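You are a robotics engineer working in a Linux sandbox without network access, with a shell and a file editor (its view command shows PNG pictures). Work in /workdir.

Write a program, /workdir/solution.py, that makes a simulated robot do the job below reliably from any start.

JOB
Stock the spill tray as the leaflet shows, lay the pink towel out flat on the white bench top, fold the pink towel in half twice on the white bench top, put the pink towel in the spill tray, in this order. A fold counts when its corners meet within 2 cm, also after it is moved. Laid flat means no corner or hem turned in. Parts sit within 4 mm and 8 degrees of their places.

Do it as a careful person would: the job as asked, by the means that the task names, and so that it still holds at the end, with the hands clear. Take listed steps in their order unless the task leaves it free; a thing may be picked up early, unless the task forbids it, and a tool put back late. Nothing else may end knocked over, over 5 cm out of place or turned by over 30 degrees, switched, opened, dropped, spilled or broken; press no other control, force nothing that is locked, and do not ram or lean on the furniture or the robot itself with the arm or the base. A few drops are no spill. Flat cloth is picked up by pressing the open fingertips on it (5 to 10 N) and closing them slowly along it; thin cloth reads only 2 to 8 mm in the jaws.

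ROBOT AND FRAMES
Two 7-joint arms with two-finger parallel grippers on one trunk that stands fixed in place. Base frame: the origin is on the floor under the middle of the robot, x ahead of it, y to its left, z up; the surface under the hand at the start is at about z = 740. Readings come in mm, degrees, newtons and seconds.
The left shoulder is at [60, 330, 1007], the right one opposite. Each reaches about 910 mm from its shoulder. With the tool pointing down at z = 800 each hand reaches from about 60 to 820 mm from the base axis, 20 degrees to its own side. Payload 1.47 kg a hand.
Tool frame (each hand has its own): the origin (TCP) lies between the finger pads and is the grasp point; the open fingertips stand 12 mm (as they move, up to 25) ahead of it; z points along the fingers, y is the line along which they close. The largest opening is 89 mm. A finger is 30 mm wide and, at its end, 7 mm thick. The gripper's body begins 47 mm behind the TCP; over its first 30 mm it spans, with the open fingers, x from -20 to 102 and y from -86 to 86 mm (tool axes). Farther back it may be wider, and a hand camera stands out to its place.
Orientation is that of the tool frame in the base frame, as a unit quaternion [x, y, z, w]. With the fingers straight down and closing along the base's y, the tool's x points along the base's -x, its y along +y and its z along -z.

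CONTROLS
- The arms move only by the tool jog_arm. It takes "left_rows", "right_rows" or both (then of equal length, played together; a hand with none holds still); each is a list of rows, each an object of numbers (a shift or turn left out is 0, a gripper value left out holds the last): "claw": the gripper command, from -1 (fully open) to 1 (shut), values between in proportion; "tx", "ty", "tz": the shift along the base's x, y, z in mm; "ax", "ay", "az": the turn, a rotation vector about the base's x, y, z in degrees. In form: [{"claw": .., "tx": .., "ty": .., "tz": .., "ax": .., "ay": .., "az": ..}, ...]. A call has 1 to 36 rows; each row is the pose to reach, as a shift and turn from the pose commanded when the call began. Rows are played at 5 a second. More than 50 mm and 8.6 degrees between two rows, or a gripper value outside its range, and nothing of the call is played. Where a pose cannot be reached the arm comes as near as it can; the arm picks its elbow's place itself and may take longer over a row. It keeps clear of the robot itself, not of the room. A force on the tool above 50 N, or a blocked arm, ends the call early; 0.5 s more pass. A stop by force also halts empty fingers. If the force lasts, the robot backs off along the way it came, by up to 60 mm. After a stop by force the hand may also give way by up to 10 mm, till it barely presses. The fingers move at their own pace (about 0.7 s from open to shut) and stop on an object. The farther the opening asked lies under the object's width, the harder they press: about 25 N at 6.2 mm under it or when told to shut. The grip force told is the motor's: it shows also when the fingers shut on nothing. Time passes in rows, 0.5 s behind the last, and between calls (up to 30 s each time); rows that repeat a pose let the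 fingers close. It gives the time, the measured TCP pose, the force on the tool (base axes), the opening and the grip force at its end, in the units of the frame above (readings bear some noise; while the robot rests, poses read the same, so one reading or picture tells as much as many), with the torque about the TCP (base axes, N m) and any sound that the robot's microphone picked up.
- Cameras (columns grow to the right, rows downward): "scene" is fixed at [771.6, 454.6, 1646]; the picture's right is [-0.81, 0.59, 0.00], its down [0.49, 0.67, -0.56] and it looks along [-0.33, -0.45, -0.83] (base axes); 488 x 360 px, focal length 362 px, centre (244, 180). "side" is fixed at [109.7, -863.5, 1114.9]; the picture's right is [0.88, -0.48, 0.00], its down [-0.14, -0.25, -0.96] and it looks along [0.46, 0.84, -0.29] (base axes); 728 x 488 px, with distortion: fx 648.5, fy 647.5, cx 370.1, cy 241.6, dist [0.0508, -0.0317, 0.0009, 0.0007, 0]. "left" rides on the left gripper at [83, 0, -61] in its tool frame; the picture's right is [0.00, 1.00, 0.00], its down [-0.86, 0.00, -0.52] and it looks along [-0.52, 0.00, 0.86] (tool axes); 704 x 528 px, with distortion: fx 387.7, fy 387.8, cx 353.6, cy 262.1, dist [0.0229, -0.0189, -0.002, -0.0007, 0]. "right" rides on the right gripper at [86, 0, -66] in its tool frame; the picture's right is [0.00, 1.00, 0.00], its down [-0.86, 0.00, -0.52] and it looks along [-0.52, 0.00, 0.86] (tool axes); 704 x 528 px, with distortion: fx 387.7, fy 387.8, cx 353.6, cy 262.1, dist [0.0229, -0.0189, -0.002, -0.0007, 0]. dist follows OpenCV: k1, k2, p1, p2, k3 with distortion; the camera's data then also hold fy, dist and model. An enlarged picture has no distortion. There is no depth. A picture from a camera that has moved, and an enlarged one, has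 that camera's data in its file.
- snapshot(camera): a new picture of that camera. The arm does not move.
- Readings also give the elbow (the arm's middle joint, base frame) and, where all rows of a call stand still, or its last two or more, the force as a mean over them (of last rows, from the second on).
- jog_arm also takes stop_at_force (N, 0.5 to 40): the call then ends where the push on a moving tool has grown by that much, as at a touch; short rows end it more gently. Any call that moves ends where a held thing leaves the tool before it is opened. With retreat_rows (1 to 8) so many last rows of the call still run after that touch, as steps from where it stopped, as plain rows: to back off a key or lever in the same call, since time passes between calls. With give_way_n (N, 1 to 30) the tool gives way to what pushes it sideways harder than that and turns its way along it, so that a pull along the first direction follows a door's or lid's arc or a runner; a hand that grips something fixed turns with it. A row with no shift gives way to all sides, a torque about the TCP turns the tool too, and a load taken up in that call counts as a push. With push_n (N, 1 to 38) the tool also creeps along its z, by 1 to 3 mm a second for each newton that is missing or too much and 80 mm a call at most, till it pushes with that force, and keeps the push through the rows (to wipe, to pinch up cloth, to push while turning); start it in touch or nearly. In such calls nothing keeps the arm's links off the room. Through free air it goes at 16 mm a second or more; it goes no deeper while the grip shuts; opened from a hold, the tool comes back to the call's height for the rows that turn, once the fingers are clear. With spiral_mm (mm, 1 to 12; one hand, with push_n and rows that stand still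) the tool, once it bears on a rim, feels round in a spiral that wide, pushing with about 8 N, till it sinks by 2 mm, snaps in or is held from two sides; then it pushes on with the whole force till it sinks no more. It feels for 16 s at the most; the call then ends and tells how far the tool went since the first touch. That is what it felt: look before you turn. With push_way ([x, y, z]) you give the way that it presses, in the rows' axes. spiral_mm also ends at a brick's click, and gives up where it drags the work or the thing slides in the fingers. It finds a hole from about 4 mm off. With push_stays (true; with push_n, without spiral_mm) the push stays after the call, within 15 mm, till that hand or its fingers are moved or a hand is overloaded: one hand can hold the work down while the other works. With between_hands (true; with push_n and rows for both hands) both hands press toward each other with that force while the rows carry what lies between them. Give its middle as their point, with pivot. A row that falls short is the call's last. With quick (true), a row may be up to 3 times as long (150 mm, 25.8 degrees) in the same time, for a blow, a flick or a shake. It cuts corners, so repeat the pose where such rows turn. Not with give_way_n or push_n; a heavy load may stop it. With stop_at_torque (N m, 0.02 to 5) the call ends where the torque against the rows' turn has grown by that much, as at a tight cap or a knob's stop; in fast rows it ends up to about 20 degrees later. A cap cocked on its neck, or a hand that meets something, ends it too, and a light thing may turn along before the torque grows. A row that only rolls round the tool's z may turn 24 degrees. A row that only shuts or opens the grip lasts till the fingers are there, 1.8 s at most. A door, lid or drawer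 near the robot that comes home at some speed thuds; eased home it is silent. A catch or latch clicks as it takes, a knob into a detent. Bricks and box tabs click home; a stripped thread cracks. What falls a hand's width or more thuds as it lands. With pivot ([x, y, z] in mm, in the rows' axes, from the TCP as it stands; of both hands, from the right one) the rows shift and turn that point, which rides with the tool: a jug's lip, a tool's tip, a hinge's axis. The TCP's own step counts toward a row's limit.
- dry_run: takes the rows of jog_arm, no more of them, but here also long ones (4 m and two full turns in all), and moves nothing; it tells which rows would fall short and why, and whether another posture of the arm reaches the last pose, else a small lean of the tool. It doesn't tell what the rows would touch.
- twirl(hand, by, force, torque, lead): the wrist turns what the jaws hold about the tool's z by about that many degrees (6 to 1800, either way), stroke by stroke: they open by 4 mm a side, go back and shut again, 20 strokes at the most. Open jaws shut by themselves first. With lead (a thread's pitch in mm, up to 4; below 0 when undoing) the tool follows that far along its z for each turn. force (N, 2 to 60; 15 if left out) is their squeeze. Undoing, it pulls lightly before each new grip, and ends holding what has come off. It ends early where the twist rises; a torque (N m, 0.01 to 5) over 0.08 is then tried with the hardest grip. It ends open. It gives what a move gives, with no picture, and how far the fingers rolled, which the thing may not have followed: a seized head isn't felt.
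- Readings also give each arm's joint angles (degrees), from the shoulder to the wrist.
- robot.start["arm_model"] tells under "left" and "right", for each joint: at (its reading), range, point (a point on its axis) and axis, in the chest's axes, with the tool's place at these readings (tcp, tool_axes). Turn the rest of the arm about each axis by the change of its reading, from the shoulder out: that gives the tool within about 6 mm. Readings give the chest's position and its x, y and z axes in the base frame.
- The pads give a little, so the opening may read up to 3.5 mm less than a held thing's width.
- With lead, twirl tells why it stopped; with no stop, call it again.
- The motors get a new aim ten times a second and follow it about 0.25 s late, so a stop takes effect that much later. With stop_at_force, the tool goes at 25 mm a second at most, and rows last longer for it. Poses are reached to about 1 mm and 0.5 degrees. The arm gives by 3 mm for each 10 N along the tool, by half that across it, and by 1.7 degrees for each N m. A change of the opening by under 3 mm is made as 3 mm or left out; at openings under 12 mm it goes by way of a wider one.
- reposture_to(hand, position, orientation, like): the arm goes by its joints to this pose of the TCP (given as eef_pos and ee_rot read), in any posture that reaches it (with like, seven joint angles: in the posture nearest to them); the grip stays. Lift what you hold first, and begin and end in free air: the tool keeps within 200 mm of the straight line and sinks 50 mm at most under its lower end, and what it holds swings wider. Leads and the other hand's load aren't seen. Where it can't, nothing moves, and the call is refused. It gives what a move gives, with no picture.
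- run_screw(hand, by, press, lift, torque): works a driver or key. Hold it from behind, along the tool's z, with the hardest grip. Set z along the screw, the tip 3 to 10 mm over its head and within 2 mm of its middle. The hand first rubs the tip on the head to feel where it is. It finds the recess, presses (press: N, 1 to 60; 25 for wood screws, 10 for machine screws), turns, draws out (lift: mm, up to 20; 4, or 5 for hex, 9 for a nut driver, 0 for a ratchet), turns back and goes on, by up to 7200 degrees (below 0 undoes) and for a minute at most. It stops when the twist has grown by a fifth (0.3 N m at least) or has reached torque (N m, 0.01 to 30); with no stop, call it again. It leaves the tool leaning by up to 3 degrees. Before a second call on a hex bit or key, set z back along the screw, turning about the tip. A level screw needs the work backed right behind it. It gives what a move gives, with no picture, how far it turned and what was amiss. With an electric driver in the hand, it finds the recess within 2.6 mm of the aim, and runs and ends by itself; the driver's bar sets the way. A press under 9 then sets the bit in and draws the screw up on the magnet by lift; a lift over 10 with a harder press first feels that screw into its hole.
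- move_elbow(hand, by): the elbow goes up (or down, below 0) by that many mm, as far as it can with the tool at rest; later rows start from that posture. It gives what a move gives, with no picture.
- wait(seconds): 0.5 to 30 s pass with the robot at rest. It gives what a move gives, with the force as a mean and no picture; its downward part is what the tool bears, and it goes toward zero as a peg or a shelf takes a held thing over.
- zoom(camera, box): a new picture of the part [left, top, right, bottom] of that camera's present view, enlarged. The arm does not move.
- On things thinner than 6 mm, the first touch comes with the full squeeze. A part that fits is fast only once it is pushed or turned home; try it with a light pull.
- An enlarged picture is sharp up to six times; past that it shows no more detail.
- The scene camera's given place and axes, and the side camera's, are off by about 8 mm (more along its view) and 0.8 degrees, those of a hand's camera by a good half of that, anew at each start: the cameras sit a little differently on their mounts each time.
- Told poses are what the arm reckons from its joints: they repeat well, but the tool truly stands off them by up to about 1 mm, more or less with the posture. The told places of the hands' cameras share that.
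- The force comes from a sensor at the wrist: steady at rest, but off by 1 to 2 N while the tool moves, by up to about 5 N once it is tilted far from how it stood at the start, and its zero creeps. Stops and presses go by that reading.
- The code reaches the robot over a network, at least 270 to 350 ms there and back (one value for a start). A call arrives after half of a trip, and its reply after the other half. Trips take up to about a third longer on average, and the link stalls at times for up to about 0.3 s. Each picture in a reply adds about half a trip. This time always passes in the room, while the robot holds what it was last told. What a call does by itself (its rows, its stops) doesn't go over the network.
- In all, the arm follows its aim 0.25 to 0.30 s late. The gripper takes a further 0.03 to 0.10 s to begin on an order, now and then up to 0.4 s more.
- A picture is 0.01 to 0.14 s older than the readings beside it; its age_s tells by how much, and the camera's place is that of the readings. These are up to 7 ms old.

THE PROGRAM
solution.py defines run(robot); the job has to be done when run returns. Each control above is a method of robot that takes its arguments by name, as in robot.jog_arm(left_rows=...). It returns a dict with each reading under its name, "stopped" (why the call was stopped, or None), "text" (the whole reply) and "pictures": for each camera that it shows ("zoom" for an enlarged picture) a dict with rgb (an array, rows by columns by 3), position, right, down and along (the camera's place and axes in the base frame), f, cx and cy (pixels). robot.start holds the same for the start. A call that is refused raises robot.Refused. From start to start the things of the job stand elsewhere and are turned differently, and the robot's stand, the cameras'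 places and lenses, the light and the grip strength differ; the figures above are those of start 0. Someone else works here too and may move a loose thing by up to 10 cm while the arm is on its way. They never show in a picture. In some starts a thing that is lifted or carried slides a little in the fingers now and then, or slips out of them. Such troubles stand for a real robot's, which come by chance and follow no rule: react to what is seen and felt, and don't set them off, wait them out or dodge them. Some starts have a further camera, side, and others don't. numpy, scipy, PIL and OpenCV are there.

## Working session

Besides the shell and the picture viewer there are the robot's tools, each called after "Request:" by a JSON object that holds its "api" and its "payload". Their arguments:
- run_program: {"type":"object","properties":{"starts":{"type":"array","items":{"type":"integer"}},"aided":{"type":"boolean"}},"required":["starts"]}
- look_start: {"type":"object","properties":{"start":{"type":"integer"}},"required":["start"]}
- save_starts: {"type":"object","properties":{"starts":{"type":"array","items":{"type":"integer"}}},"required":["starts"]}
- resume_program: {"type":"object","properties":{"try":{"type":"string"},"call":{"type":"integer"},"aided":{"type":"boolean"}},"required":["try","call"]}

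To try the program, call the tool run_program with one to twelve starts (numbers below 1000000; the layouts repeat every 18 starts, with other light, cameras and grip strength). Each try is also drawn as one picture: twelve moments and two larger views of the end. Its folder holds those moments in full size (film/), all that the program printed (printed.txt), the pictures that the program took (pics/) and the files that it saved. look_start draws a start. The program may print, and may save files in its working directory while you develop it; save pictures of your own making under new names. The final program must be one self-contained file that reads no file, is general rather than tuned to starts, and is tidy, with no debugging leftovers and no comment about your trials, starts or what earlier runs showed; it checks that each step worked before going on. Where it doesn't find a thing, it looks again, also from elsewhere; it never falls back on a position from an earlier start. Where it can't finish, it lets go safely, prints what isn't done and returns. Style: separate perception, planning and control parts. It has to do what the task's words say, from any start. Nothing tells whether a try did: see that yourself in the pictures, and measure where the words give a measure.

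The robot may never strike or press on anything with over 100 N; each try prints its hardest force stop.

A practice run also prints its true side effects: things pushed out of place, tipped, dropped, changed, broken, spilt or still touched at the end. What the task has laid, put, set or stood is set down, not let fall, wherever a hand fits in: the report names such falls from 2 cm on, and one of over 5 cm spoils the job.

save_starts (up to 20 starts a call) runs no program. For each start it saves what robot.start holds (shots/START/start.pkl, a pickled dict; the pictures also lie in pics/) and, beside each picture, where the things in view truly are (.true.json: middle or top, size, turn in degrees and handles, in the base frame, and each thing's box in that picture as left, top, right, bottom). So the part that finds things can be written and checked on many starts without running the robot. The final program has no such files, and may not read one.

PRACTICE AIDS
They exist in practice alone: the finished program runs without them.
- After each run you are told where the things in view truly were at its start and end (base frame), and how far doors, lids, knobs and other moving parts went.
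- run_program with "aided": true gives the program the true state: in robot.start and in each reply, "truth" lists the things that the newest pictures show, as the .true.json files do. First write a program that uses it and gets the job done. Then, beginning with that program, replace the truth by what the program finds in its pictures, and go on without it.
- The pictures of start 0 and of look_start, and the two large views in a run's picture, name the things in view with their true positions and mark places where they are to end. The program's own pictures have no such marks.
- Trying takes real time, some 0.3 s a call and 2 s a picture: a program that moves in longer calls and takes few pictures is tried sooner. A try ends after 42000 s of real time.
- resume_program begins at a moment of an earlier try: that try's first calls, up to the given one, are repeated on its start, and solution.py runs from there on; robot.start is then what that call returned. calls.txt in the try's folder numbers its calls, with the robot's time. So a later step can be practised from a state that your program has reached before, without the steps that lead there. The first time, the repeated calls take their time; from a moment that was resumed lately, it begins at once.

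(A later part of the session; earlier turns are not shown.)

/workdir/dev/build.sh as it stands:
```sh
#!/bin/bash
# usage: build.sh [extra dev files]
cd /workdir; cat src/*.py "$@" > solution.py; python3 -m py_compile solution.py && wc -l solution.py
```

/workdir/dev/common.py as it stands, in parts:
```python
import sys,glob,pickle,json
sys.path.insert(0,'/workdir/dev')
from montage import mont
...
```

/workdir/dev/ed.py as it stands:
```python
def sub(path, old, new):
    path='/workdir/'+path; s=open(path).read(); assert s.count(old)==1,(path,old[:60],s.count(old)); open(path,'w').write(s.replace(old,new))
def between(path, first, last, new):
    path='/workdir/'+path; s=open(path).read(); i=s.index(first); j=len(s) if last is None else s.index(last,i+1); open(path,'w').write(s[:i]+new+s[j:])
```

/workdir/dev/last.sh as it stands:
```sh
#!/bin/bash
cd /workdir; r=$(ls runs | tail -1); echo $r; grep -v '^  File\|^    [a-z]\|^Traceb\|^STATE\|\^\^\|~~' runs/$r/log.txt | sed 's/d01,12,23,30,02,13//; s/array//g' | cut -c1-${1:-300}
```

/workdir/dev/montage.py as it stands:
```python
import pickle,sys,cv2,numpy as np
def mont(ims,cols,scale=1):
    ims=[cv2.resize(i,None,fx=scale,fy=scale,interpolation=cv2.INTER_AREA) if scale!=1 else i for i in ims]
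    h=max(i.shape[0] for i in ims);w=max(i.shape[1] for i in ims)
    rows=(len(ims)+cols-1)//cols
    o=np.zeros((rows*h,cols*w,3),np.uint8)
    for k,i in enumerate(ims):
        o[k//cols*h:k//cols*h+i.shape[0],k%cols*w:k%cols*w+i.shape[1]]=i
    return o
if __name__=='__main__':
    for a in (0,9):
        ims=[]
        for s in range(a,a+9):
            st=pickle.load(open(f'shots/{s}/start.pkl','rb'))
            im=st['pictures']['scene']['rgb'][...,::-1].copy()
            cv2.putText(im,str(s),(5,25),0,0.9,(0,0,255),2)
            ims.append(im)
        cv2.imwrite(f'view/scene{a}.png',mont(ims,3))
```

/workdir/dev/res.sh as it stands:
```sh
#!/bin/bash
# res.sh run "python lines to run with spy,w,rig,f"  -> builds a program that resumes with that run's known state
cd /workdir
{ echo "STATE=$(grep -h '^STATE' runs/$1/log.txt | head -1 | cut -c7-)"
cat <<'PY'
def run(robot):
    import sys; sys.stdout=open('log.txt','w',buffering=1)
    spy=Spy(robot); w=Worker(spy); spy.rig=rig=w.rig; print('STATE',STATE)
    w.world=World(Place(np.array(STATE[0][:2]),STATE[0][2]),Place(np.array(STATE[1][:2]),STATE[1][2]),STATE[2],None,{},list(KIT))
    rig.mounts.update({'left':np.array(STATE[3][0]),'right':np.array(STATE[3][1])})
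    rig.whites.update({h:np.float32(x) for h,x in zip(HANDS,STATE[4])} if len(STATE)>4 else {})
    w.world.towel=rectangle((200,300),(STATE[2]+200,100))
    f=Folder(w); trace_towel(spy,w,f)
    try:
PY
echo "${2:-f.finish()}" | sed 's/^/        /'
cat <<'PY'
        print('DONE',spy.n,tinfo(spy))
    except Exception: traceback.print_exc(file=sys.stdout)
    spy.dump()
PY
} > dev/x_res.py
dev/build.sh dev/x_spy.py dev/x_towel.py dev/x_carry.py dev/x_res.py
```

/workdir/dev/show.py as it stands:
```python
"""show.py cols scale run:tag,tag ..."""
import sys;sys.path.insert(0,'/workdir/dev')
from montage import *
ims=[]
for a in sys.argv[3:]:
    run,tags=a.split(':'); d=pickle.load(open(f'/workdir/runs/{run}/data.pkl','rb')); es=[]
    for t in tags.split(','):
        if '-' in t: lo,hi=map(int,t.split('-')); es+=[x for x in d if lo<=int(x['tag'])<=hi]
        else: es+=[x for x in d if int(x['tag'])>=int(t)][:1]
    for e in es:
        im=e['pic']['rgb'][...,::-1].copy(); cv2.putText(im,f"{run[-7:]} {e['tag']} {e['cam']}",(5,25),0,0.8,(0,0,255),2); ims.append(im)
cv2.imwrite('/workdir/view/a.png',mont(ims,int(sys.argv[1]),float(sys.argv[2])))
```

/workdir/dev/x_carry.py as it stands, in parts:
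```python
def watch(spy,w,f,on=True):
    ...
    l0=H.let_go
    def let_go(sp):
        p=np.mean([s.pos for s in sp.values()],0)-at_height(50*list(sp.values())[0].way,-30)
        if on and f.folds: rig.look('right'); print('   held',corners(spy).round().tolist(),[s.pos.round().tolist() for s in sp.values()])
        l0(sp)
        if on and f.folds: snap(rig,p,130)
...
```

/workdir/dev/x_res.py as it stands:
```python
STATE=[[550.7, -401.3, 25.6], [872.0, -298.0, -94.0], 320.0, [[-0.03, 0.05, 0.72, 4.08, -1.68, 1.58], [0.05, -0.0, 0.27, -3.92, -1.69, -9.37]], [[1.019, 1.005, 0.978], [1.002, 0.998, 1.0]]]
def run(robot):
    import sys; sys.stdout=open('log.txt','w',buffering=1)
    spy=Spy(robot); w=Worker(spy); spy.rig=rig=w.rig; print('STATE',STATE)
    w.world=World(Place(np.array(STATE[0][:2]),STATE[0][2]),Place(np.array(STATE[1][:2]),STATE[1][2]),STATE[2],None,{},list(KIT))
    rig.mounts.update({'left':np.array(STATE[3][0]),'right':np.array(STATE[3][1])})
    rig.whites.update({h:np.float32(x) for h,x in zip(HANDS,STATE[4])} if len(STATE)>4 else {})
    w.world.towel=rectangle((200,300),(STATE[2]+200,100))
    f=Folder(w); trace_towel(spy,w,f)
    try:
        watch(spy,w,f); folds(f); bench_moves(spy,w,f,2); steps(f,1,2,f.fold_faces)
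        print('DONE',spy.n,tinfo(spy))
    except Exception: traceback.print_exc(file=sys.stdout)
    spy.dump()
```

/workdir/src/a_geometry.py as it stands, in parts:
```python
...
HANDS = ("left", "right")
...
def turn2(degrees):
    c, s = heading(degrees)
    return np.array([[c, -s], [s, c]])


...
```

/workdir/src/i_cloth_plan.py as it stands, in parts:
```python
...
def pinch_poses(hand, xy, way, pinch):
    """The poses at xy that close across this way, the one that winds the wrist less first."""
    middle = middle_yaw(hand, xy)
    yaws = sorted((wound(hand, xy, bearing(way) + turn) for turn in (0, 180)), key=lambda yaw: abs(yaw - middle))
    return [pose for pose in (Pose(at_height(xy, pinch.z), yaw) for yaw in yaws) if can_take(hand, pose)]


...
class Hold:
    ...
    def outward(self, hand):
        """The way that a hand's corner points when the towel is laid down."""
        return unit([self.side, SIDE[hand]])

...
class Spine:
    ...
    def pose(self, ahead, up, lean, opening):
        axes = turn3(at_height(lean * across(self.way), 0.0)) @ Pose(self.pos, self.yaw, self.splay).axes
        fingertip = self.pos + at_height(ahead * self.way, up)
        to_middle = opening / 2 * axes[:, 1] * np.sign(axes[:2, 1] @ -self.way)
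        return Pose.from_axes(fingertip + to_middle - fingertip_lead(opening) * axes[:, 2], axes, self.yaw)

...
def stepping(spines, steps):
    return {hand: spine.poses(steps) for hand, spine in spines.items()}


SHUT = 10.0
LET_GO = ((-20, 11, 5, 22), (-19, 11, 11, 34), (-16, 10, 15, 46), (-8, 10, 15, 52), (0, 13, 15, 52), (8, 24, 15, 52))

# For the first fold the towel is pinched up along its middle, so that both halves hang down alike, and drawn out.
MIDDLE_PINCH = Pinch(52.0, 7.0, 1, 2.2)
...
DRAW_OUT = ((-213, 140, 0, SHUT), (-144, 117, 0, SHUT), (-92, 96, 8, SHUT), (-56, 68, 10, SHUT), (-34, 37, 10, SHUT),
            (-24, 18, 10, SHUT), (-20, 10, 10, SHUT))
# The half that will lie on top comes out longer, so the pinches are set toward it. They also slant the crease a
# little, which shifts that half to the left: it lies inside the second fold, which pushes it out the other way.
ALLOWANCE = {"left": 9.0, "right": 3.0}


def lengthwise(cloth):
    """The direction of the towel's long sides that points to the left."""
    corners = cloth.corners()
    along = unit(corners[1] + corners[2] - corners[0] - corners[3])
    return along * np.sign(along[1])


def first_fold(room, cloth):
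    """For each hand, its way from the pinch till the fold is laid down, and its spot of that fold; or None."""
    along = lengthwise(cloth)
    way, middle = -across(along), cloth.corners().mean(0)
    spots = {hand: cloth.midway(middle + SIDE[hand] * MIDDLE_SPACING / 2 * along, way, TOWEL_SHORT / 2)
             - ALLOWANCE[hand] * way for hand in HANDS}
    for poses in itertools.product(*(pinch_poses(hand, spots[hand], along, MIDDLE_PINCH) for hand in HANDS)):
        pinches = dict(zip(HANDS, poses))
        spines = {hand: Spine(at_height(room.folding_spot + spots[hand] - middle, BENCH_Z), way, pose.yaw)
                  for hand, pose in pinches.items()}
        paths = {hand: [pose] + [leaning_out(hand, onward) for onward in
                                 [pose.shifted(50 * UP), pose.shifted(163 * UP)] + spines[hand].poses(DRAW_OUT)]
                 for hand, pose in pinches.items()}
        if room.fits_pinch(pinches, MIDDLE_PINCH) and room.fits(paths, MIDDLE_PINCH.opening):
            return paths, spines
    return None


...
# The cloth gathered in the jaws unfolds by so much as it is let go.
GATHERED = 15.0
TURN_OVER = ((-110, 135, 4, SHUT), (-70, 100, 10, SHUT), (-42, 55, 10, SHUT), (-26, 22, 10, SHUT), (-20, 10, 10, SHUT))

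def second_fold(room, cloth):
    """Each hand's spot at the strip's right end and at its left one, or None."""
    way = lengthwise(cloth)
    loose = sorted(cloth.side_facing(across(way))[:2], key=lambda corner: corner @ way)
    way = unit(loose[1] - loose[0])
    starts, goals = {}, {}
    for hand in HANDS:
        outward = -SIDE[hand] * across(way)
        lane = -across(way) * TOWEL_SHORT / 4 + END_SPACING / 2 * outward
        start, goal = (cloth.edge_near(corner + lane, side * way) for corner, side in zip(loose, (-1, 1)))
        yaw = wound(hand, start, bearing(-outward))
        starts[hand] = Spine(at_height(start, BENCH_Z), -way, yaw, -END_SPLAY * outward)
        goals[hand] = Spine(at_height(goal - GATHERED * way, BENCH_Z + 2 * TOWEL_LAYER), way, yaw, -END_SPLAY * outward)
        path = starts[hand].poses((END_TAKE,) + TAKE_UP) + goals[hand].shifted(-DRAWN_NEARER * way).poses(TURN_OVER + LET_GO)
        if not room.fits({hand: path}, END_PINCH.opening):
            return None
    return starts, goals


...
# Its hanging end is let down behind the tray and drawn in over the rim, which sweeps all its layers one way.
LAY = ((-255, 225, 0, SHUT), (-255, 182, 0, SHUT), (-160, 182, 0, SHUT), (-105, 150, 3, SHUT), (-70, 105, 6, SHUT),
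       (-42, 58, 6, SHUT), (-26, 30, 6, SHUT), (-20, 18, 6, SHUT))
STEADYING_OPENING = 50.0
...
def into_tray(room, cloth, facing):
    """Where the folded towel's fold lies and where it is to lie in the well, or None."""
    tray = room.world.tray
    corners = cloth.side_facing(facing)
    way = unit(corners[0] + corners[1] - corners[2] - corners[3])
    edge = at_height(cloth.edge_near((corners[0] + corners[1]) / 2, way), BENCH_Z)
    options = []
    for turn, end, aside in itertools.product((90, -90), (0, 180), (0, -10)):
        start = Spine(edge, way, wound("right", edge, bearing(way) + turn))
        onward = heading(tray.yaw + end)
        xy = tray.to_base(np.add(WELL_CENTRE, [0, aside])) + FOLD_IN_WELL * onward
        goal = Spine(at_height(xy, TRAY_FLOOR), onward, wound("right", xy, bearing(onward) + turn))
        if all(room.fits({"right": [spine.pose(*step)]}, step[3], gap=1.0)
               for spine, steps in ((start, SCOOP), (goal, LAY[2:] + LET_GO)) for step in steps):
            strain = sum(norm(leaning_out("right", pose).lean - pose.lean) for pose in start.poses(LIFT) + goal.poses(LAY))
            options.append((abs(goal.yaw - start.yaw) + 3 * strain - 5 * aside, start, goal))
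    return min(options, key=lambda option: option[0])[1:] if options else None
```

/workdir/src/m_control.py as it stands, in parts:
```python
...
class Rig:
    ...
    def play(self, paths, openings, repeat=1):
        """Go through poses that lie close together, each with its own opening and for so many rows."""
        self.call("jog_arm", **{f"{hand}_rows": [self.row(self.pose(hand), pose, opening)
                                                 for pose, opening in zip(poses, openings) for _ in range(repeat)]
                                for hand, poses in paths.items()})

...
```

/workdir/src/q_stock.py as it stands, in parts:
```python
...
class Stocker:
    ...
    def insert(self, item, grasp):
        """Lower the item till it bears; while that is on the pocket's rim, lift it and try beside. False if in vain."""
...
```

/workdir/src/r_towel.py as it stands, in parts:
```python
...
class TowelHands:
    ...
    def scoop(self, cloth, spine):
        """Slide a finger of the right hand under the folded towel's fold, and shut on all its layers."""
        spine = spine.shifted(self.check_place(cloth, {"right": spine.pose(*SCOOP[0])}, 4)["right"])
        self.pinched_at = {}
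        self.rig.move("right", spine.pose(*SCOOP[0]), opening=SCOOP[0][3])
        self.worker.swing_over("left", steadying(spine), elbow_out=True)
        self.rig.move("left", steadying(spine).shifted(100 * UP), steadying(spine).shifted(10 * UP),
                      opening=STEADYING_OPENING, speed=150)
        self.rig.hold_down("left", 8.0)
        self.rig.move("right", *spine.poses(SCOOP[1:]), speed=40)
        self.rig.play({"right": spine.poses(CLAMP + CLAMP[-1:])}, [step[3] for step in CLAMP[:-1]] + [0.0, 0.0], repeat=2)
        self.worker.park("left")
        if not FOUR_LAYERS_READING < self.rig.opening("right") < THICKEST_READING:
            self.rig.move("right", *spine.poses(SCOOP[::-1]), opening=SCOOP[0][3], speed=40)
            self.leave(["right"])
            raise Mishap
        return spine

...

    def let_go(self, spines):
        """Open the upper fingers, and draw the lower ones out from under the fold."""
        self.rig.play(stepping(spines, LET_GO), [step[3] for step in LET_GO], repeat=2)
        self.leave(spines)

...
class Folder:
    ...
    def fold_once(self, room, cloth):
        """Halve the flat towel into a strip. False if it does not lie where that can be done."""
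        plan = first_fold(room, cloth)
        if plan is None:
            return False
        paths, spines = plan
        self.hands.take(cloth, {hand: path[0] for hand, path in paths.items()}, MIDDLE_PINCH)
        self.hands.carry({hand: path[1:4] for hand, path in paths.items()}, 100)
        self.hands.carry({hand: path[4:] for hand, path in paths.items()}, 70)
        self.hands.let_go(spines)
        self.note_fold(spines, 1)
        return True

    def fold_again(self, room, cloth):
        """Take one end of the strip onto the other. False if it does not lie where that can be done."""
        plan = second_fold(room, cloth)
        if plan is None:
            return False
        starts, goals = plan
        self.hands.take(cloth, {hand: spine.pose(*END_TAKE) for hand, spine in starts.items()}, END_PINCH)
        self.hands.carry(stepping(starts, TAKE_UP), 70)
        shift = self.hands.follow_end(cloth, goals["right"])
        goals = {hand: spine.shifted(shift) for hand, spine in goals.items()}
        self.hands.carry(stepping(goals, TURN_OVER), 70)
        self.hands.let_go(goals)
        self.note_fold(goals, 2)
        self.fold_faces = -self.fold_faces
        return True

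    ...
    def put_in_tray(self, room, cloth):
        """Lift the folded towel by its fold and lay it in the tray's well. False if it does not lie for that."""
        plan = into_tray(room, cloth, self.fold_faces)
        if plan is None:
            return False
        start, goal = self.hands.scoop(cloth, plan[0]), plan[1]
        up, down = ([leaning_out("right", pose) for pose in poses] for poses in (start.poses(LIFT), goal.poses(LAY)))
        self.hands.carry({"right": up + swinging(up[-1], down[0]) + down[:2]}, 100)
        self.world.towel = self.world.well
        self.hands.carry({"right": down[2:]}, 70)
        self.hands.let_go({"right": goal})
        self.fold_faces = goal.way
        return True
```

Request:
{"api": "resume_program", "payload": {"try": "048_start10", "call": 335, "aided": true}}

```text
start 10: the program ran to its end; ended at 1078 s after 115 calls; force stops 0; side effects: none; picture: runs/067_start10/film.png
truly, at the start (base frame, mm): spill tray middle [552.0, -402.0, 756.0], turned 26.0 degrees; disinfectant bottle middle [763.0, 202.0, 796.0], turned -31.0 degrees; absorbent shaker middle [660.0, 171.0, 785.0], turned 12.0 degrees; glove pack middle [433.0, 369.0, 782.0], turned -27.0 degrees; waste bag roll middle [824.0, 286.0, 787.0], turned -118.0 degrees; wipe pack middle [688.0, 39.0, 777.0], turned -21.0 degrees; pink towel middle [449.0, -66.0, 760.0], its own corners [[476.0, -41.0, 743.0], [507.0, -177.0, 743.0], [361.0, -170.0, 743.0], [433.0, -14.0, 794.0]], 32% lying open; white bench top top [678.0, -130.0, 740.0], turned -90.0 degrees; spill tray top [566.0, -433.0, 744.0], turned 26.0 degrees
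truly, at the end (base frame, mm): spill tray middle [552.0, -402.0, 756.0], turned 26.0 degrees; disinfectant bottle middle [423.0, -354.0, 800.0], turned -64.0 degrees; absorbent shaker middle [472.0, -332.0, 789.0], turned -24.0 degrees; glove pack middle [518.0, -309.0, 786.0], turned -154.0 degrees; waste bag roll middle [554.0, -291.0, 791.0], turned -152.0 degrees; wipe pack middle [596.0, -272.0, 781.0], turned -65.0 degrees; pink towel middle [535.0, -451.0, 759.0], its own corners [[565.0, -360.0, 747.0], [585.0, -355.0, 769.0], [595.0, -351.0, 760.0], [594.0, -357.0, 747.0]], 25% lying open; white bench top top [678.0, -130.0, 740.0], turned -90.0 degrees; spill tray top [566.0, -433.0, 744.0], turned 26.0 degrees; leaflet middle [870.0, -298.0, 873.0], turned -95.0 degrees
```

```bash
cd /workdir; dev/last.sh | grep -v "AIM\|has_folds\|let_go\|held"
```

```text
067_start10
  [2 t761] observe f0 cover 1.02 mid [506 133] ang 0 sides [375 273 377 276] mis [3 9 1] dbt 2.3 | open 1.00 top 747 z[2, 4, 0, 0]  [373, 275, 376, 274, 463, 464]
  [10] take {'left': '3@137', 'right': '2@144'} {'l': ([1, 0], 4.4), 'r': ([0, -2], 4.8)}
  [19 t809] observe f1 cover 0.50 mid [425 183] ang 4 sides [374 134 375 138] mis [7 7 1] dbt 2.0 | open 0.51 top 760  REL [[7, 2], [4, 0]]
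  [27] take {'left': '1@119', 'right': '1@16'} {'l': ([-4, 1], 10.4), 'r': ([3, 1], 8.8)}
  [29 t842] follow_end (([   2.9, -143.8]), [[349.0, 216.0, 743.0], [372.0, 48.0, 900.0], [367.0, 47.0, 913.0], [345.0, 216.0, 751.0]])
  [39 t865] observe f2 cover 0.25 mid [419 141] ang 11 sides [190 132 190 134] mis [10  6  7] dbt 4.3 | open 0.27 top 770  REL [[-1, 4], [22, 5], [9, 5]] z[0, 6, 11, 23] max 23
  [49] scoop {'r': (10.8, np.float64(4.8))}
   clamped  REL [[-1, 4], [22, 4], [4, 3]] z[0, 6, 11, 24] max 23 [344. 200. 743.]
   HANG dist [ -0.   6. -13.] drop [  1.   9. -15.]
  [65 t933] observe f2 cover 0.25 mid [418 160] ang 10 sides [191 131 184 125] mis [17 10  6] dbt 4.4 | open 0.27 top 773  REL [[8, 0], [22, -2], [4, 0]] z[0, 4, 13, 22] max 22
  [75] scoop {'r': (10.4, np.float64(4.6))}
   clamped  REL [[8, 0], [22, -3], [1, -3]] z[0, 4, 13, 23] max 22 [335. 219. 743.]
   HANG dist [  3.   3. -16.] drop [  6.   5. -17.]
  [91 t1004] observe f2 cover 0.25 mid [414 184] ang 11 sides [193 127 183 127] mis [15 10  4] dbt 4.4 | open 0.26 top 775  REL [[14, -3], [20, -3], [4, -2]] z[0, 3, 16, 22] max 20
  [101] scoop {'r': (10.4, np.float64(5.7))}
  [114 t1077] observe f2 cover 0.24 mid [ 533 -446] ang -64 sides [176 119 179 142] mis [23  9 10] dbt 5.1 | open 0.25 top 793  REL [[27, -10], [31, -5], [20, -4]] z[0, 0, 13, 22] max 31 well 7 [-35.   1.]
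DONE 114 open 0.25 top 793 z[4, 26, 17, 4]  [20, 10, 6, 29, 31, 9]
REAL 980 {'jog_arm': 841, 'snapshot': 32, 'reposture_to': 97, 'zoom': 7} 26 pics
```

```bash
cd /workdir && grep held runs/067_start10/log.txt; python dev/show.py 4 0.66 067_start10:31-50,76-82,104-114
```

```text
   held [[344.0, 212.0, 743.0], [356.0, 179.0, 762.0], [351.0, 180.0, 775.0], [340.0, 211.0, 751.0]] [[467.0, 215.0, 752.0], [367.0, 208.0, 752.0]]
   held [[338.0, 192.0, 743.0], [338.0, 197.0, 765.0], [338.0, 214.0, 756.0], [337.0, 201.0, 747.0]] [[441.0, 49.0, 740.0]]
   held [[334.0, 212.0, 743.0], [336.0, 217.0, 766.0], [335.0, 233.0, 758.0], [335.0, 226.0, 746.0]] [[436.0, 71.0, 740.0]]
   held [[565.0, -360.0, 747.0], [576.0, -356.0, 769.0], [595.0, -352.0, 761.0], [593.0, -357.0, 747.0]] [[486.0, -470.0, 744.0]]
```

View /workdir/view/a.png

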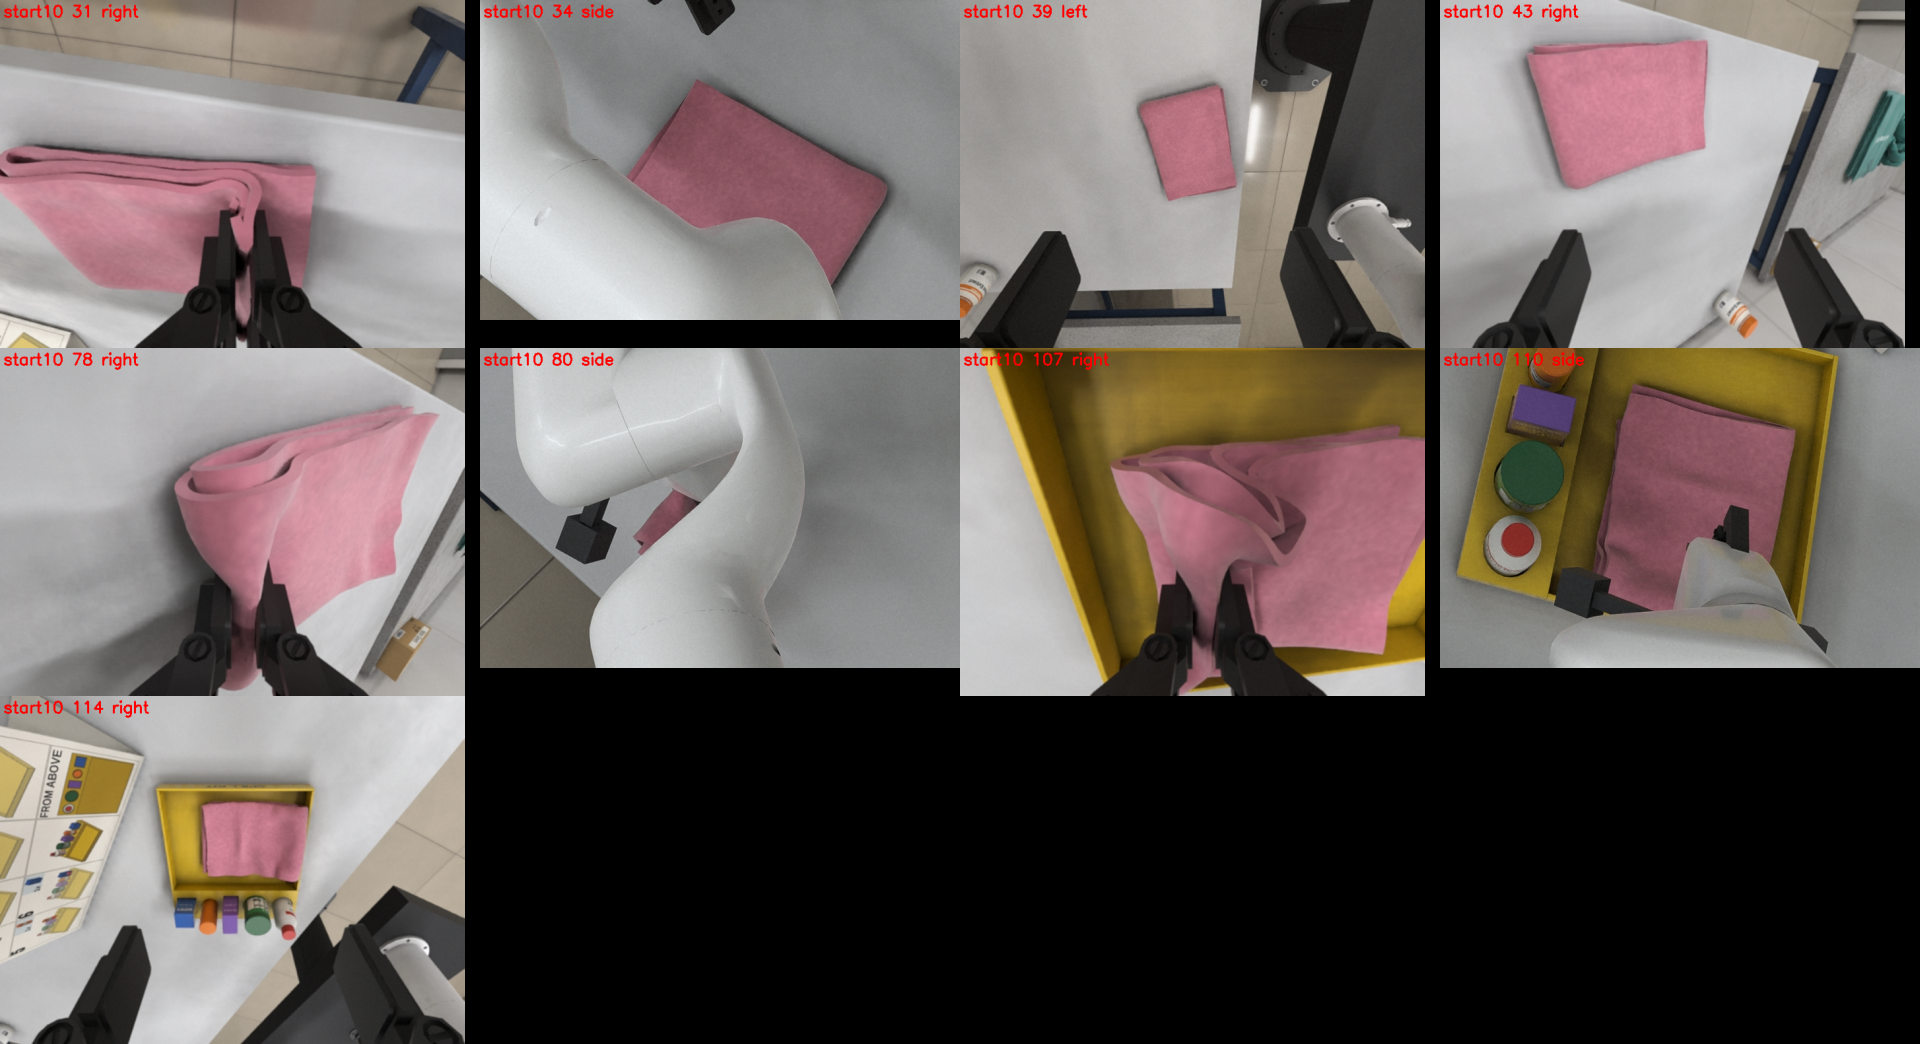

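```bash
cd /workdir && cat > dev/tc.py <<'EOF'
import pickle,sys,numpy as np
for a in sys.argv[1:]:
    run,r=a.split(':'); lo,hi=map(int,r.split('-')); print(run)
    for e in pickle.load(open(f'runs/{run}/data.pkl','rb')):
        t=[t for t in e['truth'] if t['name']=='pink towel']
        if t and lo<=int(e['tag'])<=hi: print(' ',e['tag'],e['cam'],np.array(t[0]['own_corners']).astype(int).tolist(),t[0]['centre'])
EOF
python dev/tc.py 067_start10:29-80 066_start10:29-45 065_start10:29-45 064_start10:29-45
```

```text
067_start10
  29 right [[349, 216, 743], [372, 48, 900], [367, 47, 913], [345, 216, 751]] [425.0, 91.0, 795.0]
  31 right [[344, 212, 743], [356, 179, 762], [351, 180, 775], [340, 211, 751]] [420.0, 140.0, 753.0]
  34 side [[341, 203, 743], [335, 212, 766], [334, 225, 754], [337, 202, 749]] [418.0, 139.0, 752.0]
  39 left [[341, 203, 743], [335, 212, 766], [334, 225, 754], [337, 202, 749]] [418.0, 139.0, 752.0]
  43 right [[341, 203, 743], [335, 212, 766], [334, 225, 754], [337, 202, 749]] [418.0, 139.0, 752.0]
  52 right [[344, 200, 743], [341, 204, 767], [338, 222, 754], [340, 199, 749]] [421.0, 133.0, 752.0]
  54 side [[369, 61, 791], [363, 108, 806], [369, 96, 782], [366, 78, 790]] [429.0, 93.0, 882.0]
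  57 right [[338, 192, 743], [338, 197, 765], [338, 214, 756], [337, 201, 747]] [421.0, 132.0, 754.0]
  60 side [[333, 221, 743], [333, 225, 765], [333, 243, 756], [332, 229, 747]] [416.0, 157.0, 752.0]
  65 left [[333, 221, 743], [333, 225, 765], [333, 243, 756], [332, 229, 747]] [416.0, 157.0, 752.0]
  69 right [[333, 221, 743], [333, 225, 765], [333, 243, 756], [332, 229, 747]] [416.0, 157.0, 752.0]
  78 right [[335, 219, 743], [338, 220, 766], [336, 241, 756], [334, 227, 747]] [417.0, 154.0, 752.0]
  80 side [[364, 82, 794], [358, 131, 811], [361, 119, 789], [365, 96, 788]] [424.0, 118.0, 885.0]
066_start10
  29 right [[347, 214, 743], [373, 49, 904], [367, 45, 911], [342, 213, 751]] [425.0, 90.0, 794.0]
  31 right [[347, 213, 743], [354, 170, 765], [347, 168, 773], [342, 212, 752]] [419.0, 127.0, 753.0]
  34 side [[362, 220, 743], [367, 205, 773], [363, 222, 765], [357, 220, 750]] [429.0, 132.0, 752.0]
  39 left [[362, 220, 743], [367, 205, 773], [363, 222, 765], [357, 220, 750]] [429.0, 132.0, 752.0]
  43 right [[362, 220, 743], [367, 205, 773], [363, 222, 765], [357, 220, 750]] [429.0, 132.0, 752.0]
065_start10
  29 right [[352, 226, 743], [361, 53, 900], [359, 53, 910], [348, 220, 750]] [423.0, 97.0, 795.0]
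  31 right [[353, 224, 743], [354, 175, 760], [351, 177, 770], [349, 217, 752]] [422.0, 133.0, 753.0]
  34 side [[346, 219, 743], [346, 200, 771], [345, 225, 764], [342, 213, 749]] [418.0, 134.0, 753.0]
  39 left [[346, 219, 743], [346, 200, 771], [345, 225, 764], [342, 213, 749]] [418.0, 134.0, 753.0]
  43 right [[346, 219, 743], [346, 200, 771], [345, 225, 764], [342, 213, 749]] [418.0, 134.0, 753.0]
064_start10
  29 right [[345, 227, 743], [364, 58, 902], [359, 57, 912], [341, 227, 751]] [416.0, 98.0, 794.0]
  31 right [[343, 225, 743], [343, 183, 762], [341, 186, 774], [339, 225, 754]] [409.0, 143.0, 753.0]
  34 side [[342, 225, 743], [340, 224, 767], [337, 239, 758], [339, 226, 748]] [409.0, 147.0, 752.0]
  39 left [[342, 225, 743], [340, 224, 767], [337, 239, 758], [339, 226, 748]] [409.0, 147.0, 752.0]
  43 right [[342, 225, 743], [340, 224, 767], [337, 239, 758], [339, 226, 748]] [409.0, 147.0, 752.0]
```

```bash
cd /workdir && cat > /tmp/e.py <<'EOF'
import sys; sys.path.insert(0,'/workdir/dev')
from ed import *
P='src/i_cloth_plan.py'; R='src/r_towel.py'
sub(P,'''LET_GO = ((-20, 11, 5, 22), (-19, 11, 11, 34), (-16, 10, 15, 46), (-8, 10, 15, 52), (0, 13, 15, 52), (8, 24, 15, 52))
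''','''

def letting_go(steps):
    """The steps that follow these: the upper finger stays as a backstop, so the cloth can only fall outward."""
    ahead, up, lean, _ = steps[-1]
    return tuple((ahead + wider, up + higher, lean, SHUT + wider)
                 for wider, higher in ((8, 0), (16, 0), (24, 1), (31, 4), (36, 12)))

''')
sub(P,'TURN_OVER + LET_GO)','''
            TURN_OVER + letting_go(TURN_OVER))''')
sub(P,'LAY[2:] + LET_GO','LAY[3:] + letting_go(LAY)')
sub(P,'(-24, 18, 10, SHUT), (-20, 10, 10, SHUT))\n# The half','(-24, 20, 12, SHUT), (-20, 12, 12, SHUT))\n# The half')
sub(P,'(-26, 22, 10, SHUT), (-20, 10, 10, SHUT))','(-27, 27, 12, SHUT), (-20, 14, 12, SHUT))')
sub(P,'GATHERED = 15.0','GATHERED = 19.0')
between(P,'LAY = ((','(-20, 18, 6, SHUT))','''LAY = ((-255, 225, 0, SHUT), (-255, 182, 0, SHUT), (-205, 165, 0, SHUT), (-165, 132, 4, SHUT), (-120, 98, 8, SHUT),
       (-70, 60, 10, SHUT), (-38, 32, 10, SHUT), (-24, 22, 10, SHUT))''')
between(R,'    def let_go(self, spines):','repeat=2)','''    def let_go(self, spines, steps):
        """Open the fingers that have laid the towel down by these steps."""
        steps = letting_go(steps)
        self.rig.play(stepping(spines, steps), [step[3] for step in steps], repeat=2)''')
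sub(R,'let_go(spines)\n','let_go(spines, DRAW_OUT)\n')
sub(R,'let_go(goals)','let_go(goals, TURN_OVER)')
sub(R,'let_go({"right": goal})','let_go({"right": goal}, LAY)')
sub('dev/x_carry.py','def let_go(sp):','def let_go(sp,*a):')
sub('dev/x_carry.py','l0(sp)','l0(sp,*a)')
EOF
cat dev/ed.py; python /tmp/e.py; grep -n "LAY = " -A4 src/i_cloth_plan.py; grep -n "def let_go" -A7 src/r_towel.py
dev/res.sh 048_start10 "watch(spy,w,f); steps(f,3)"
```

```text
def sub(path, old, new):
    path='/workdir/'+path; s=open(path).read(); assert s.count(old)==1,(path,old[:60],s.count(old)); open(path,'w').write(s.replace(old,new))
def between(path, first, last, new):
    path='/workdir/'+path; s=open(path).read(); i=s.index(first); j=len(s) if last is None else s.index(last,i+1); open(path,'w').write(s[:i]+new+s[j:])
331:END_SPACING, END_SPLAY = 100.0, 10.0
332-END_PINCH = Pinch(56.0, 8.0, 2, 3.5)
333-END_TAKE = (10, 5, 12, END_PINCH.opening)
334-TAKE_UP = ((-12, 40, 12, SHUT), (10, 110, 10, SHUT), (45, 150, 10, SHUT), (-60, 168, 0, SHUT))
335-DRAWN_NEARER = 148.0
--
366:LAY = ((-255, 225, 0, SHUT), (-255, 182, 0, SHUT), (-205, 165, 0, SHUT), (-165, 132, 4, SHUT), (-120, 98, 8, SHUT),
367-       (-70, 60, 10, SHUT), (-38, 32, 10, SHUT), (-24, 22, 10, SHUT))(-20, 18, 6, SHUT))
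368-STEADYING_OPENING = 50.0
369-FOLD_IN_WELL = 88.0
370-CARRY_Z = 1075.0
126:    def let_go(self, spines, steps):
127-        """Open the fingers that have laid the towel down by these steps."""
128-        steps = letting_go(steps)
129-        self.rig.play(stepping(spines, steps), [step[3] for step in steps], repeat=2)repeat=2)
130-        self.leave(spines)
131-
132-    def carry(self, paths, speed=120.0):
133-        if self.rig.follow(paths, speed) or not set(paths) <= set(self.holding()):  File "solution.py", line 1582
    (-70, 60, 10, SHUT), (-38, 32, 10, SHUT), (-24, 22, 10, SHUT))(-20, 18, 6, SHUT))
                                                                                    ^
SyntaxError: unmatched ')'
```

```bash
cd /workdir && sed -i 's/SHUT))(-20, 18, 6, SHUT))/SHUT))/' src/i_cloth_plan.py && sed -i 's/repeat=2)repeat=2)/repeat=2)/' src/r_towel.py && dev/res.sh 048_start10 "watch(spy,w,f); steps(f,3)"
```

```text
2642 solution.py
```

Request:
{"api": "resume_program", "payload": {"try": "048_start10", "call": 335, "aided": true}}

```text
start 10: the program ran to its end; ended at 933 s after 63 calls; force stops 0; side effects: none; picture: runs/068_start10/film.png
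truly, at the start (base frame, mm): spill tray middle [552.0, -402.0, 756.0], turned 26.0 degrees; disinfectant bottle middle [763.0, 202.0, 796.0], turned -31.0 degrees; absorbent shaker middle [660.0, 171.0, 785.0], turned 12.0 degrees; glove pack middle [433.0, 369.0, 782.0], turned -27.0 degrees; waste bag roll middle [824.0, 286.0, 787.0], turned -118.0 degrees; wipe pack middle [688.0, 39.0, 777.0], turned -21.0 degrees; pink towel middle [449.0, -66.0, 760.0], its own corners [[476.0, -41.0, 743.0], [507.0, -177.0, 743.0], [361.0, -170.0, 743.0], [433.0, -14.0, 794.0]], 32% lying open; white bench top top [678.0, -130.0, 740.0], turned -90.0 degrees; spill tray top [566.0, -433.0, 744.0], turned 26.0 degrees
truly, at the end (base frame, mm): spill tray middle [552.0, -402.0, 756.0], turned 26.0 degrees; disinfectant bottle middle [423.0, -354.0, 800.0], turned -64.0 degrees; absorbent shaker middle [472.0, -332.0, 789.0], turned -24.0 degrees; glove pack middle [517.0, -309.0, 786.0], turned -154.0 degrees; waste bag roll middle [554.0, -291.0, 791.0], turned -152.0 degrees; wipe pack middle [596.0, -272.0, 781.0], turned -65.0 degrees; pink towel middle [572.0, -424.0, 756.0], its own corners [[624.0, -326.0, 747.0], [611.0, -331.0, 776.0], [634.0, -326.0, 767.0], [628.0, -325.0, 753.0]], 26% lying open; white bench top top [678.0, -130.0, 740.0], turned -90.0 degrees; spill tray top [566.0, -433.0, 744.0], turned 26.0 degrees; leaflet middle [870.0, -298.0, 873.0], turned -95.0 degrees
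```

```bash
cd /workdir; dev/last.sh | grep -v "AIM\|has_folds\|let_go\|held"; python dev/tc.py 068_start10:29-80; python dev/show.py 3 0.66 068_start10:19,31-34,45-114
```

```text
068_start10
  [2 t761] observe f0 cover 1.02 mid [506 133] ang 0 sides [375 273 377 276] mis [3 9 1] dbt 2.3 | open 1.00 top 747 z[2, 4, 0, 0]  [373, 275, 376, 274, 463, 464]
  [10] take {'left': '3@137', 'right': '2@144'} {'l': ([1, 0], 4.4), 'r': ([0, -2], 4.8)}
  [19 t809] observe f1 cover 0.50 mid [426 183] ang 4 sides [376 134 372 138] mis [7 8 2] dbt 1.9 | open 0.50 top 761  REL [[7, 0], [5, 1]]
  [27] take {'left': '1@119', 'right': '1@15'} {'l': ([-3, 2], 10.0), 'r': ([3, 3], 8.8)}
  [29 t837] follow_end (([   2.7, -145.5]), [[348.0, 214.0, 743.0], [376.0, 48.0, 898.0], [370.0, 45.0, 906.0], [344.0, 214.0, 751.0]])
  [39 t860] observe f2 cover 0.25 mid [411 137] ang 12 sides [194 132 181 135] mis [11  6  1] dbt 4.5 | open 0.27 top 773  REL [[-1, 4], [16, 8], [-5, 1]] z[0, 6, 15, 30] max 21
  [49] scoop {'r': (9.6, np.float64(6.1))}
  [62 t932] observe f2 cover 0.24 mid [ 571 -421] ang -63 sides [178 119 188 123] mis [23 12  0] dbt 3.5 | open 0.26 top 776  REL [[4, -1], [9, -4], [-14, 1]] z[0, 6, 20, 29] max 23 well -14 [10.  8.]
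DONE 62 open 0.26 top 776 z[4, 33, 24, 10]  [13, 23, 6, 4, 10, 18]
REAL 506 {'jog_arm': 444, 'snapshot': 18, 'reposture_to': 41, 'zoom': 2} 14 pics
068_start10
  29 right [[348, 214, 743], [376, 48, 898], [370, 45, 906], [344, 214, 751]] [426.0, 90.0, 795.0]
  31 right [[346, 209, 743], [358, 170, 765], [352, 169, 773], [342, 209, 752]] [419.0, 130.0, 754.0]
  34 side [[334, 207, 743], [333, 202, 773], [325, 222, 758], [330, 206, 749]] [411.0, 135.0, 752.0]
  39 left [[334, 207, 743], [333, 202, 773], [325, 222, 758], [330, 206, 749]] [411.0, 135.0, 752.0]
  43 right [[334, 207, 743], [333, 202, 773], [325, 222, 758], [330, 206, 749]] [411.0, 135.0, 752.0]
  55 right [[624, -326, 747], [611, -331, 776], [634, -327, 767], [628, -325, 753]] [573.0, -423.0, 758.0]
  58 side [[624, -326, 747], [611, -331, 776], [634, -326, 767], [628, -325, 753]] [572.0, -424.0, 756.0]
  62 right [[624, -326, 747], [611, -331, 776], [634, -326, 767], [628, -325, 753]] [572.0, -424.0, 756.0]
```

View /workdir/view/a.png

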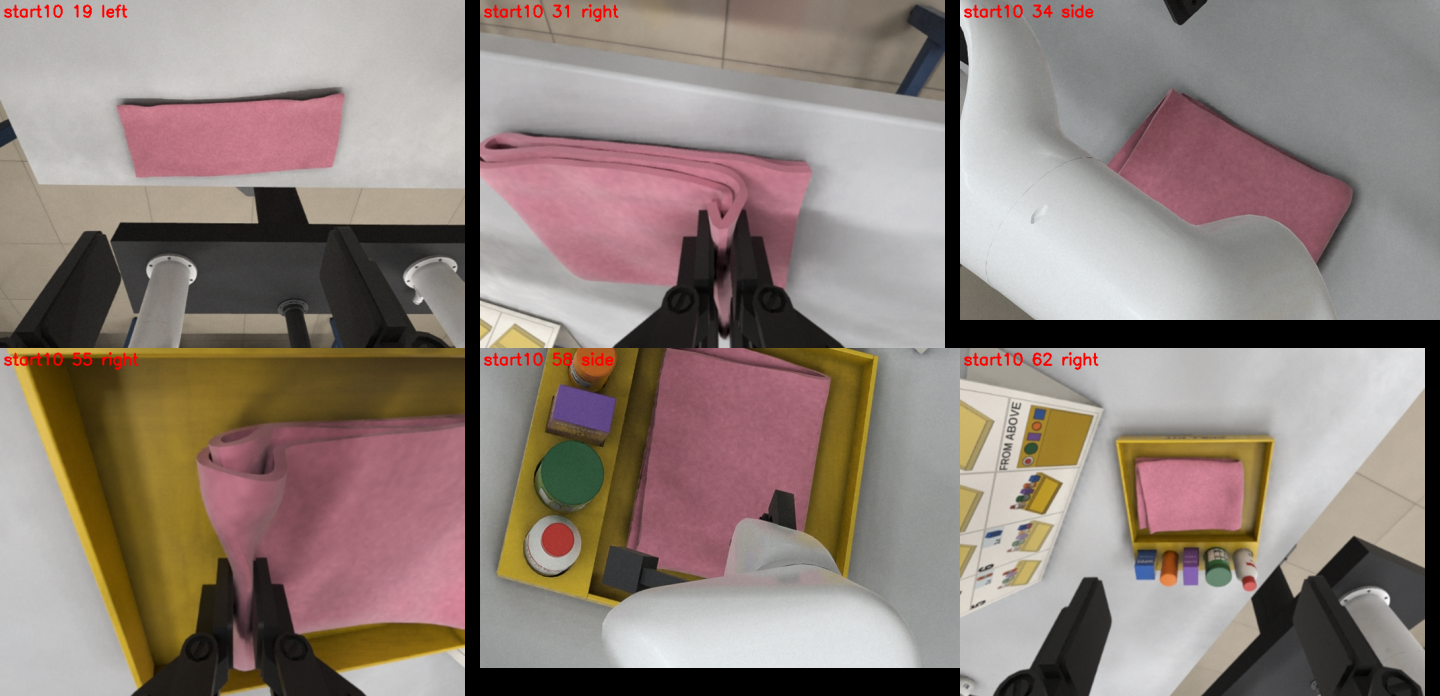

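```bash
cd /workdir && grep -h "observe f1" runs/06[2-8]*/log.txt | cut -c1-160; cat > /tmp/e.py <<'EOF'
import sys; sys.path.insert(0,'/workdir/dev')
from ed import *
P='src/i_cloth_plan.py'; R='src/r_towel.py'
between(P,'# The half that will lie','\n\n\ndef lengthwise','''# The half that will lie on top comes out longer, so the pinches are set toward it. They also close askew, which
# shifts that half to the left: it lies inside the second fold, which pushes it out the other way.
ALLOWANCE, ASKEW = 6.0, 18.0''')
sub(P,'ALLOWANCE[hand]','ALLOWANCE')
sub(P,'pinch_poses(hand, spots[hand], along, MIDDLE_PINCH) for hand in HANDS)):','''pinch_poses(hand, spots[hand], turn2(ASKEW) @ along, MIDDLE_PINCH)
                                     for hand in HANDS)):''')
sub(P,'BENCH_Z), way, pose.yaw)','BENCH_Z), way, pose.yaw - ASKEW)')
EOF
python /tmp/e.py; dev/res.sh 048_start10 "watch(spy,w,f); steps(f,3)"
```

```text
  [19 t811] observe f1 cover 0.49 mid [419 186] ang 2 sides [374 129 369 138] mis [12 12  1] dbt 3.5 | open 0.51 top 763 z[0, 0, 5, 6] d01,12,23,30,02,13 [367, 
  [19 t812] observe f1 cover 0.50 mid [419 187] ang 0 sides [373 136 372 137] mis [7 4 6] dbt 1.9 | open 0.50 top 755 z[0, 0, 6, 7] d01,12,23,30,02,13 [373, 6, 
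  [19 t812] observe f1 cover 0.51 mid [432 187] ang 0 sides [372 138 372 139] mis [7 5 5] dbt 1.7 | open 0.51 top 753  REL [[5, 3], [3, 1]]
  [19 t812] observe f1 cover 0.50 mid [425 184] ang 2 sides [373 138 372 134] mis [7 7 6] dbt 2.1 | open 0.51 top 760  REL [[1, -3], [5, -5]]
  [19 t816] observe f1 cover 0.50 mid [425 183] ang 4 sides [374 136 375 137] mis [5 7 2] dbt 2.0 | open 0.51 top 762  REL [[7, 0], [5, 0]]
  [19 t809] observe f1 cover 0.50 mid [425 183] ang 4 sides [374 134 375 138] mis [7 7 1] dbt 2.0 | open 0.51 top 760  REL [[7, 2], [4, 0]]
  [19 t809] observe f1 cover 0.50 mid [426 183] ang 4 sides [376 134 372 138] mis [7 8 2] dbt 1.9 | open 0.50 top 761  REL [[7, 0], [5, 1]]
2643 solution.py
```

Request:
{"api": "resume_program", "payload": {"try": "048_start10", "call": 335, "aided": true}}

```text
start 10: the program ran to its end; ended at 930 s after 63 calls; force stops 0; side effects: none; picture: runs/069_start10/film.png
truly, at the start (base frame, mm): spill tray middle [552.0, -402.0, 756.0], turned 26.0 degrees; disinfectant bottle middle [763.0, 202.0, 796.0], turned -31.0 degrees; absorbent shaker middle [660.0, 171.0, 785.0], turned 12.0 degrees; glove pack middle [433.0, 369.0, 782.0], turned -27.0 degrees; waste bag roll middle [824.0, 286.0, 787.0], turned -118.0 degrees; wipe pack middle [688.0, 39.0, 777.0], turned -21.0 degrees; pink towel middle [449.0, -66.0, 760.0], its own corners [[476.0, -41.0, 743.0], [507.0, -177.0, 743.0], [361.0, -170.0, 743.0], [433.0, -14.0, 794.0]], 32% lying open; white bench top top [678.0, -130.0, 740.0], turned -90.0 degrees; spill tray top [566.0, -433.0, 744.0], turned 26.0 degrees
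truly, at the end (base frame, mm): spill tray middle [552.0, -402.0, 756.0], turned 26.0 degrees; disinfectant bottle middle [423.0, -354.0, 800.0], turned -64.0 degrees; absorbent shaker middle [472.0, -332.0, 789.0], turned -24.0 degrees; glove pack middle [517.0, -309.0, 786.0], turned -154.0 degrees; waste bag roll middle [554.0, -291.0, 791.0], turned -152.0 degrees; wipe pack middle [596.0, -272.0, 781.0], turned -65.0 degrees; pink towel middle [571.0, -430.0, 756.0], its own corners [[625.0, -340.0, 747.0], [625.0, -331.0, 768.0], [642.0, -336.0, 760.0], [634.0, -341.0, 752.0]], 27% lying open; white bench top top [678.0, -130.0, 740.0], turned -90.0 degrees; spill tray top [566.0, -433.0, 744.0], turned 26.0 degrees; leaflet middle [870.0, -298.0, 873.0], turned -95.0 degrees
```

```bash
cd /workdir; dev/last.sh | grep -v "AIM\|has_folds\|let_go\|held"; python dev/show.py 3 0.66 069_start10:19-28,31,43,55,62
```

```text
069_start10
  [2 t761] observe f0 cover 1.02 mid [506 133] ang 0 sides [375 273 377 276] mis [3 9 1] dbt 2.3 | open 1.00 top 747 z[2, 4, 0, 0]  [373, 275, 376, 274, 463, 464]
  [10] take {'left': '3@140', 'right': '2@142'} {'l': ([1, 0], 4.4), 'r': ([-1, -1], 4.8)}
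  [19 t809] observe f1 cover 0.50 mid [423 184] ang 2 sides [378 130 369 138] mis [11 12  5] dbt 1.7 | open 0.51 top 753  REL [[-4, 7], [5, 5]]
  [27] take {'left': '2@125', 'right': '2@20'} {'l': ([-2, -1], 10.0), 'r': ([0, -1], 8.8)}
  [29 t834] follow_end (([ -16. , -134.5]), [[336.0, 223.0, 743.0], [363.0, 49.0, 904.0], [364.0, 50.0, 913.0], [331.0, 228.0, 749.0]])
  [39 t856] observe f2 cover 0.25 mid [401 148] ang 4 sides [187 136 174 136] mis [18  9  2] dbt 2.8 | open 0.27 top 773  REL [[4, 6], [19, 1], [6, 8]] z[0, 5, 15, 26] max 19
  [49] scoop {'r': (11.6, np.float64(4.5))}
  [62 t929] observe f2 cover 0.25 mid [ 571 -425] ang -69 sides [172 143 178 129] mis [20 16  0] dbt 3.7 | open 0.27 top 779  REL [[8, -5], [17, -4], [4, 8]] z[0, 5, 13, 21] max 17 well -12 [8. 4.]
DONE 62 open 0.27 top 779 z[4, 25, 17, 9]  [9, 17, 9, 9, 17, 13]
REAL 373 {'jog_arm': 324, 'snapshot': 14, 'reposture_to': 31, 'zoom': 1} 14 pics
```

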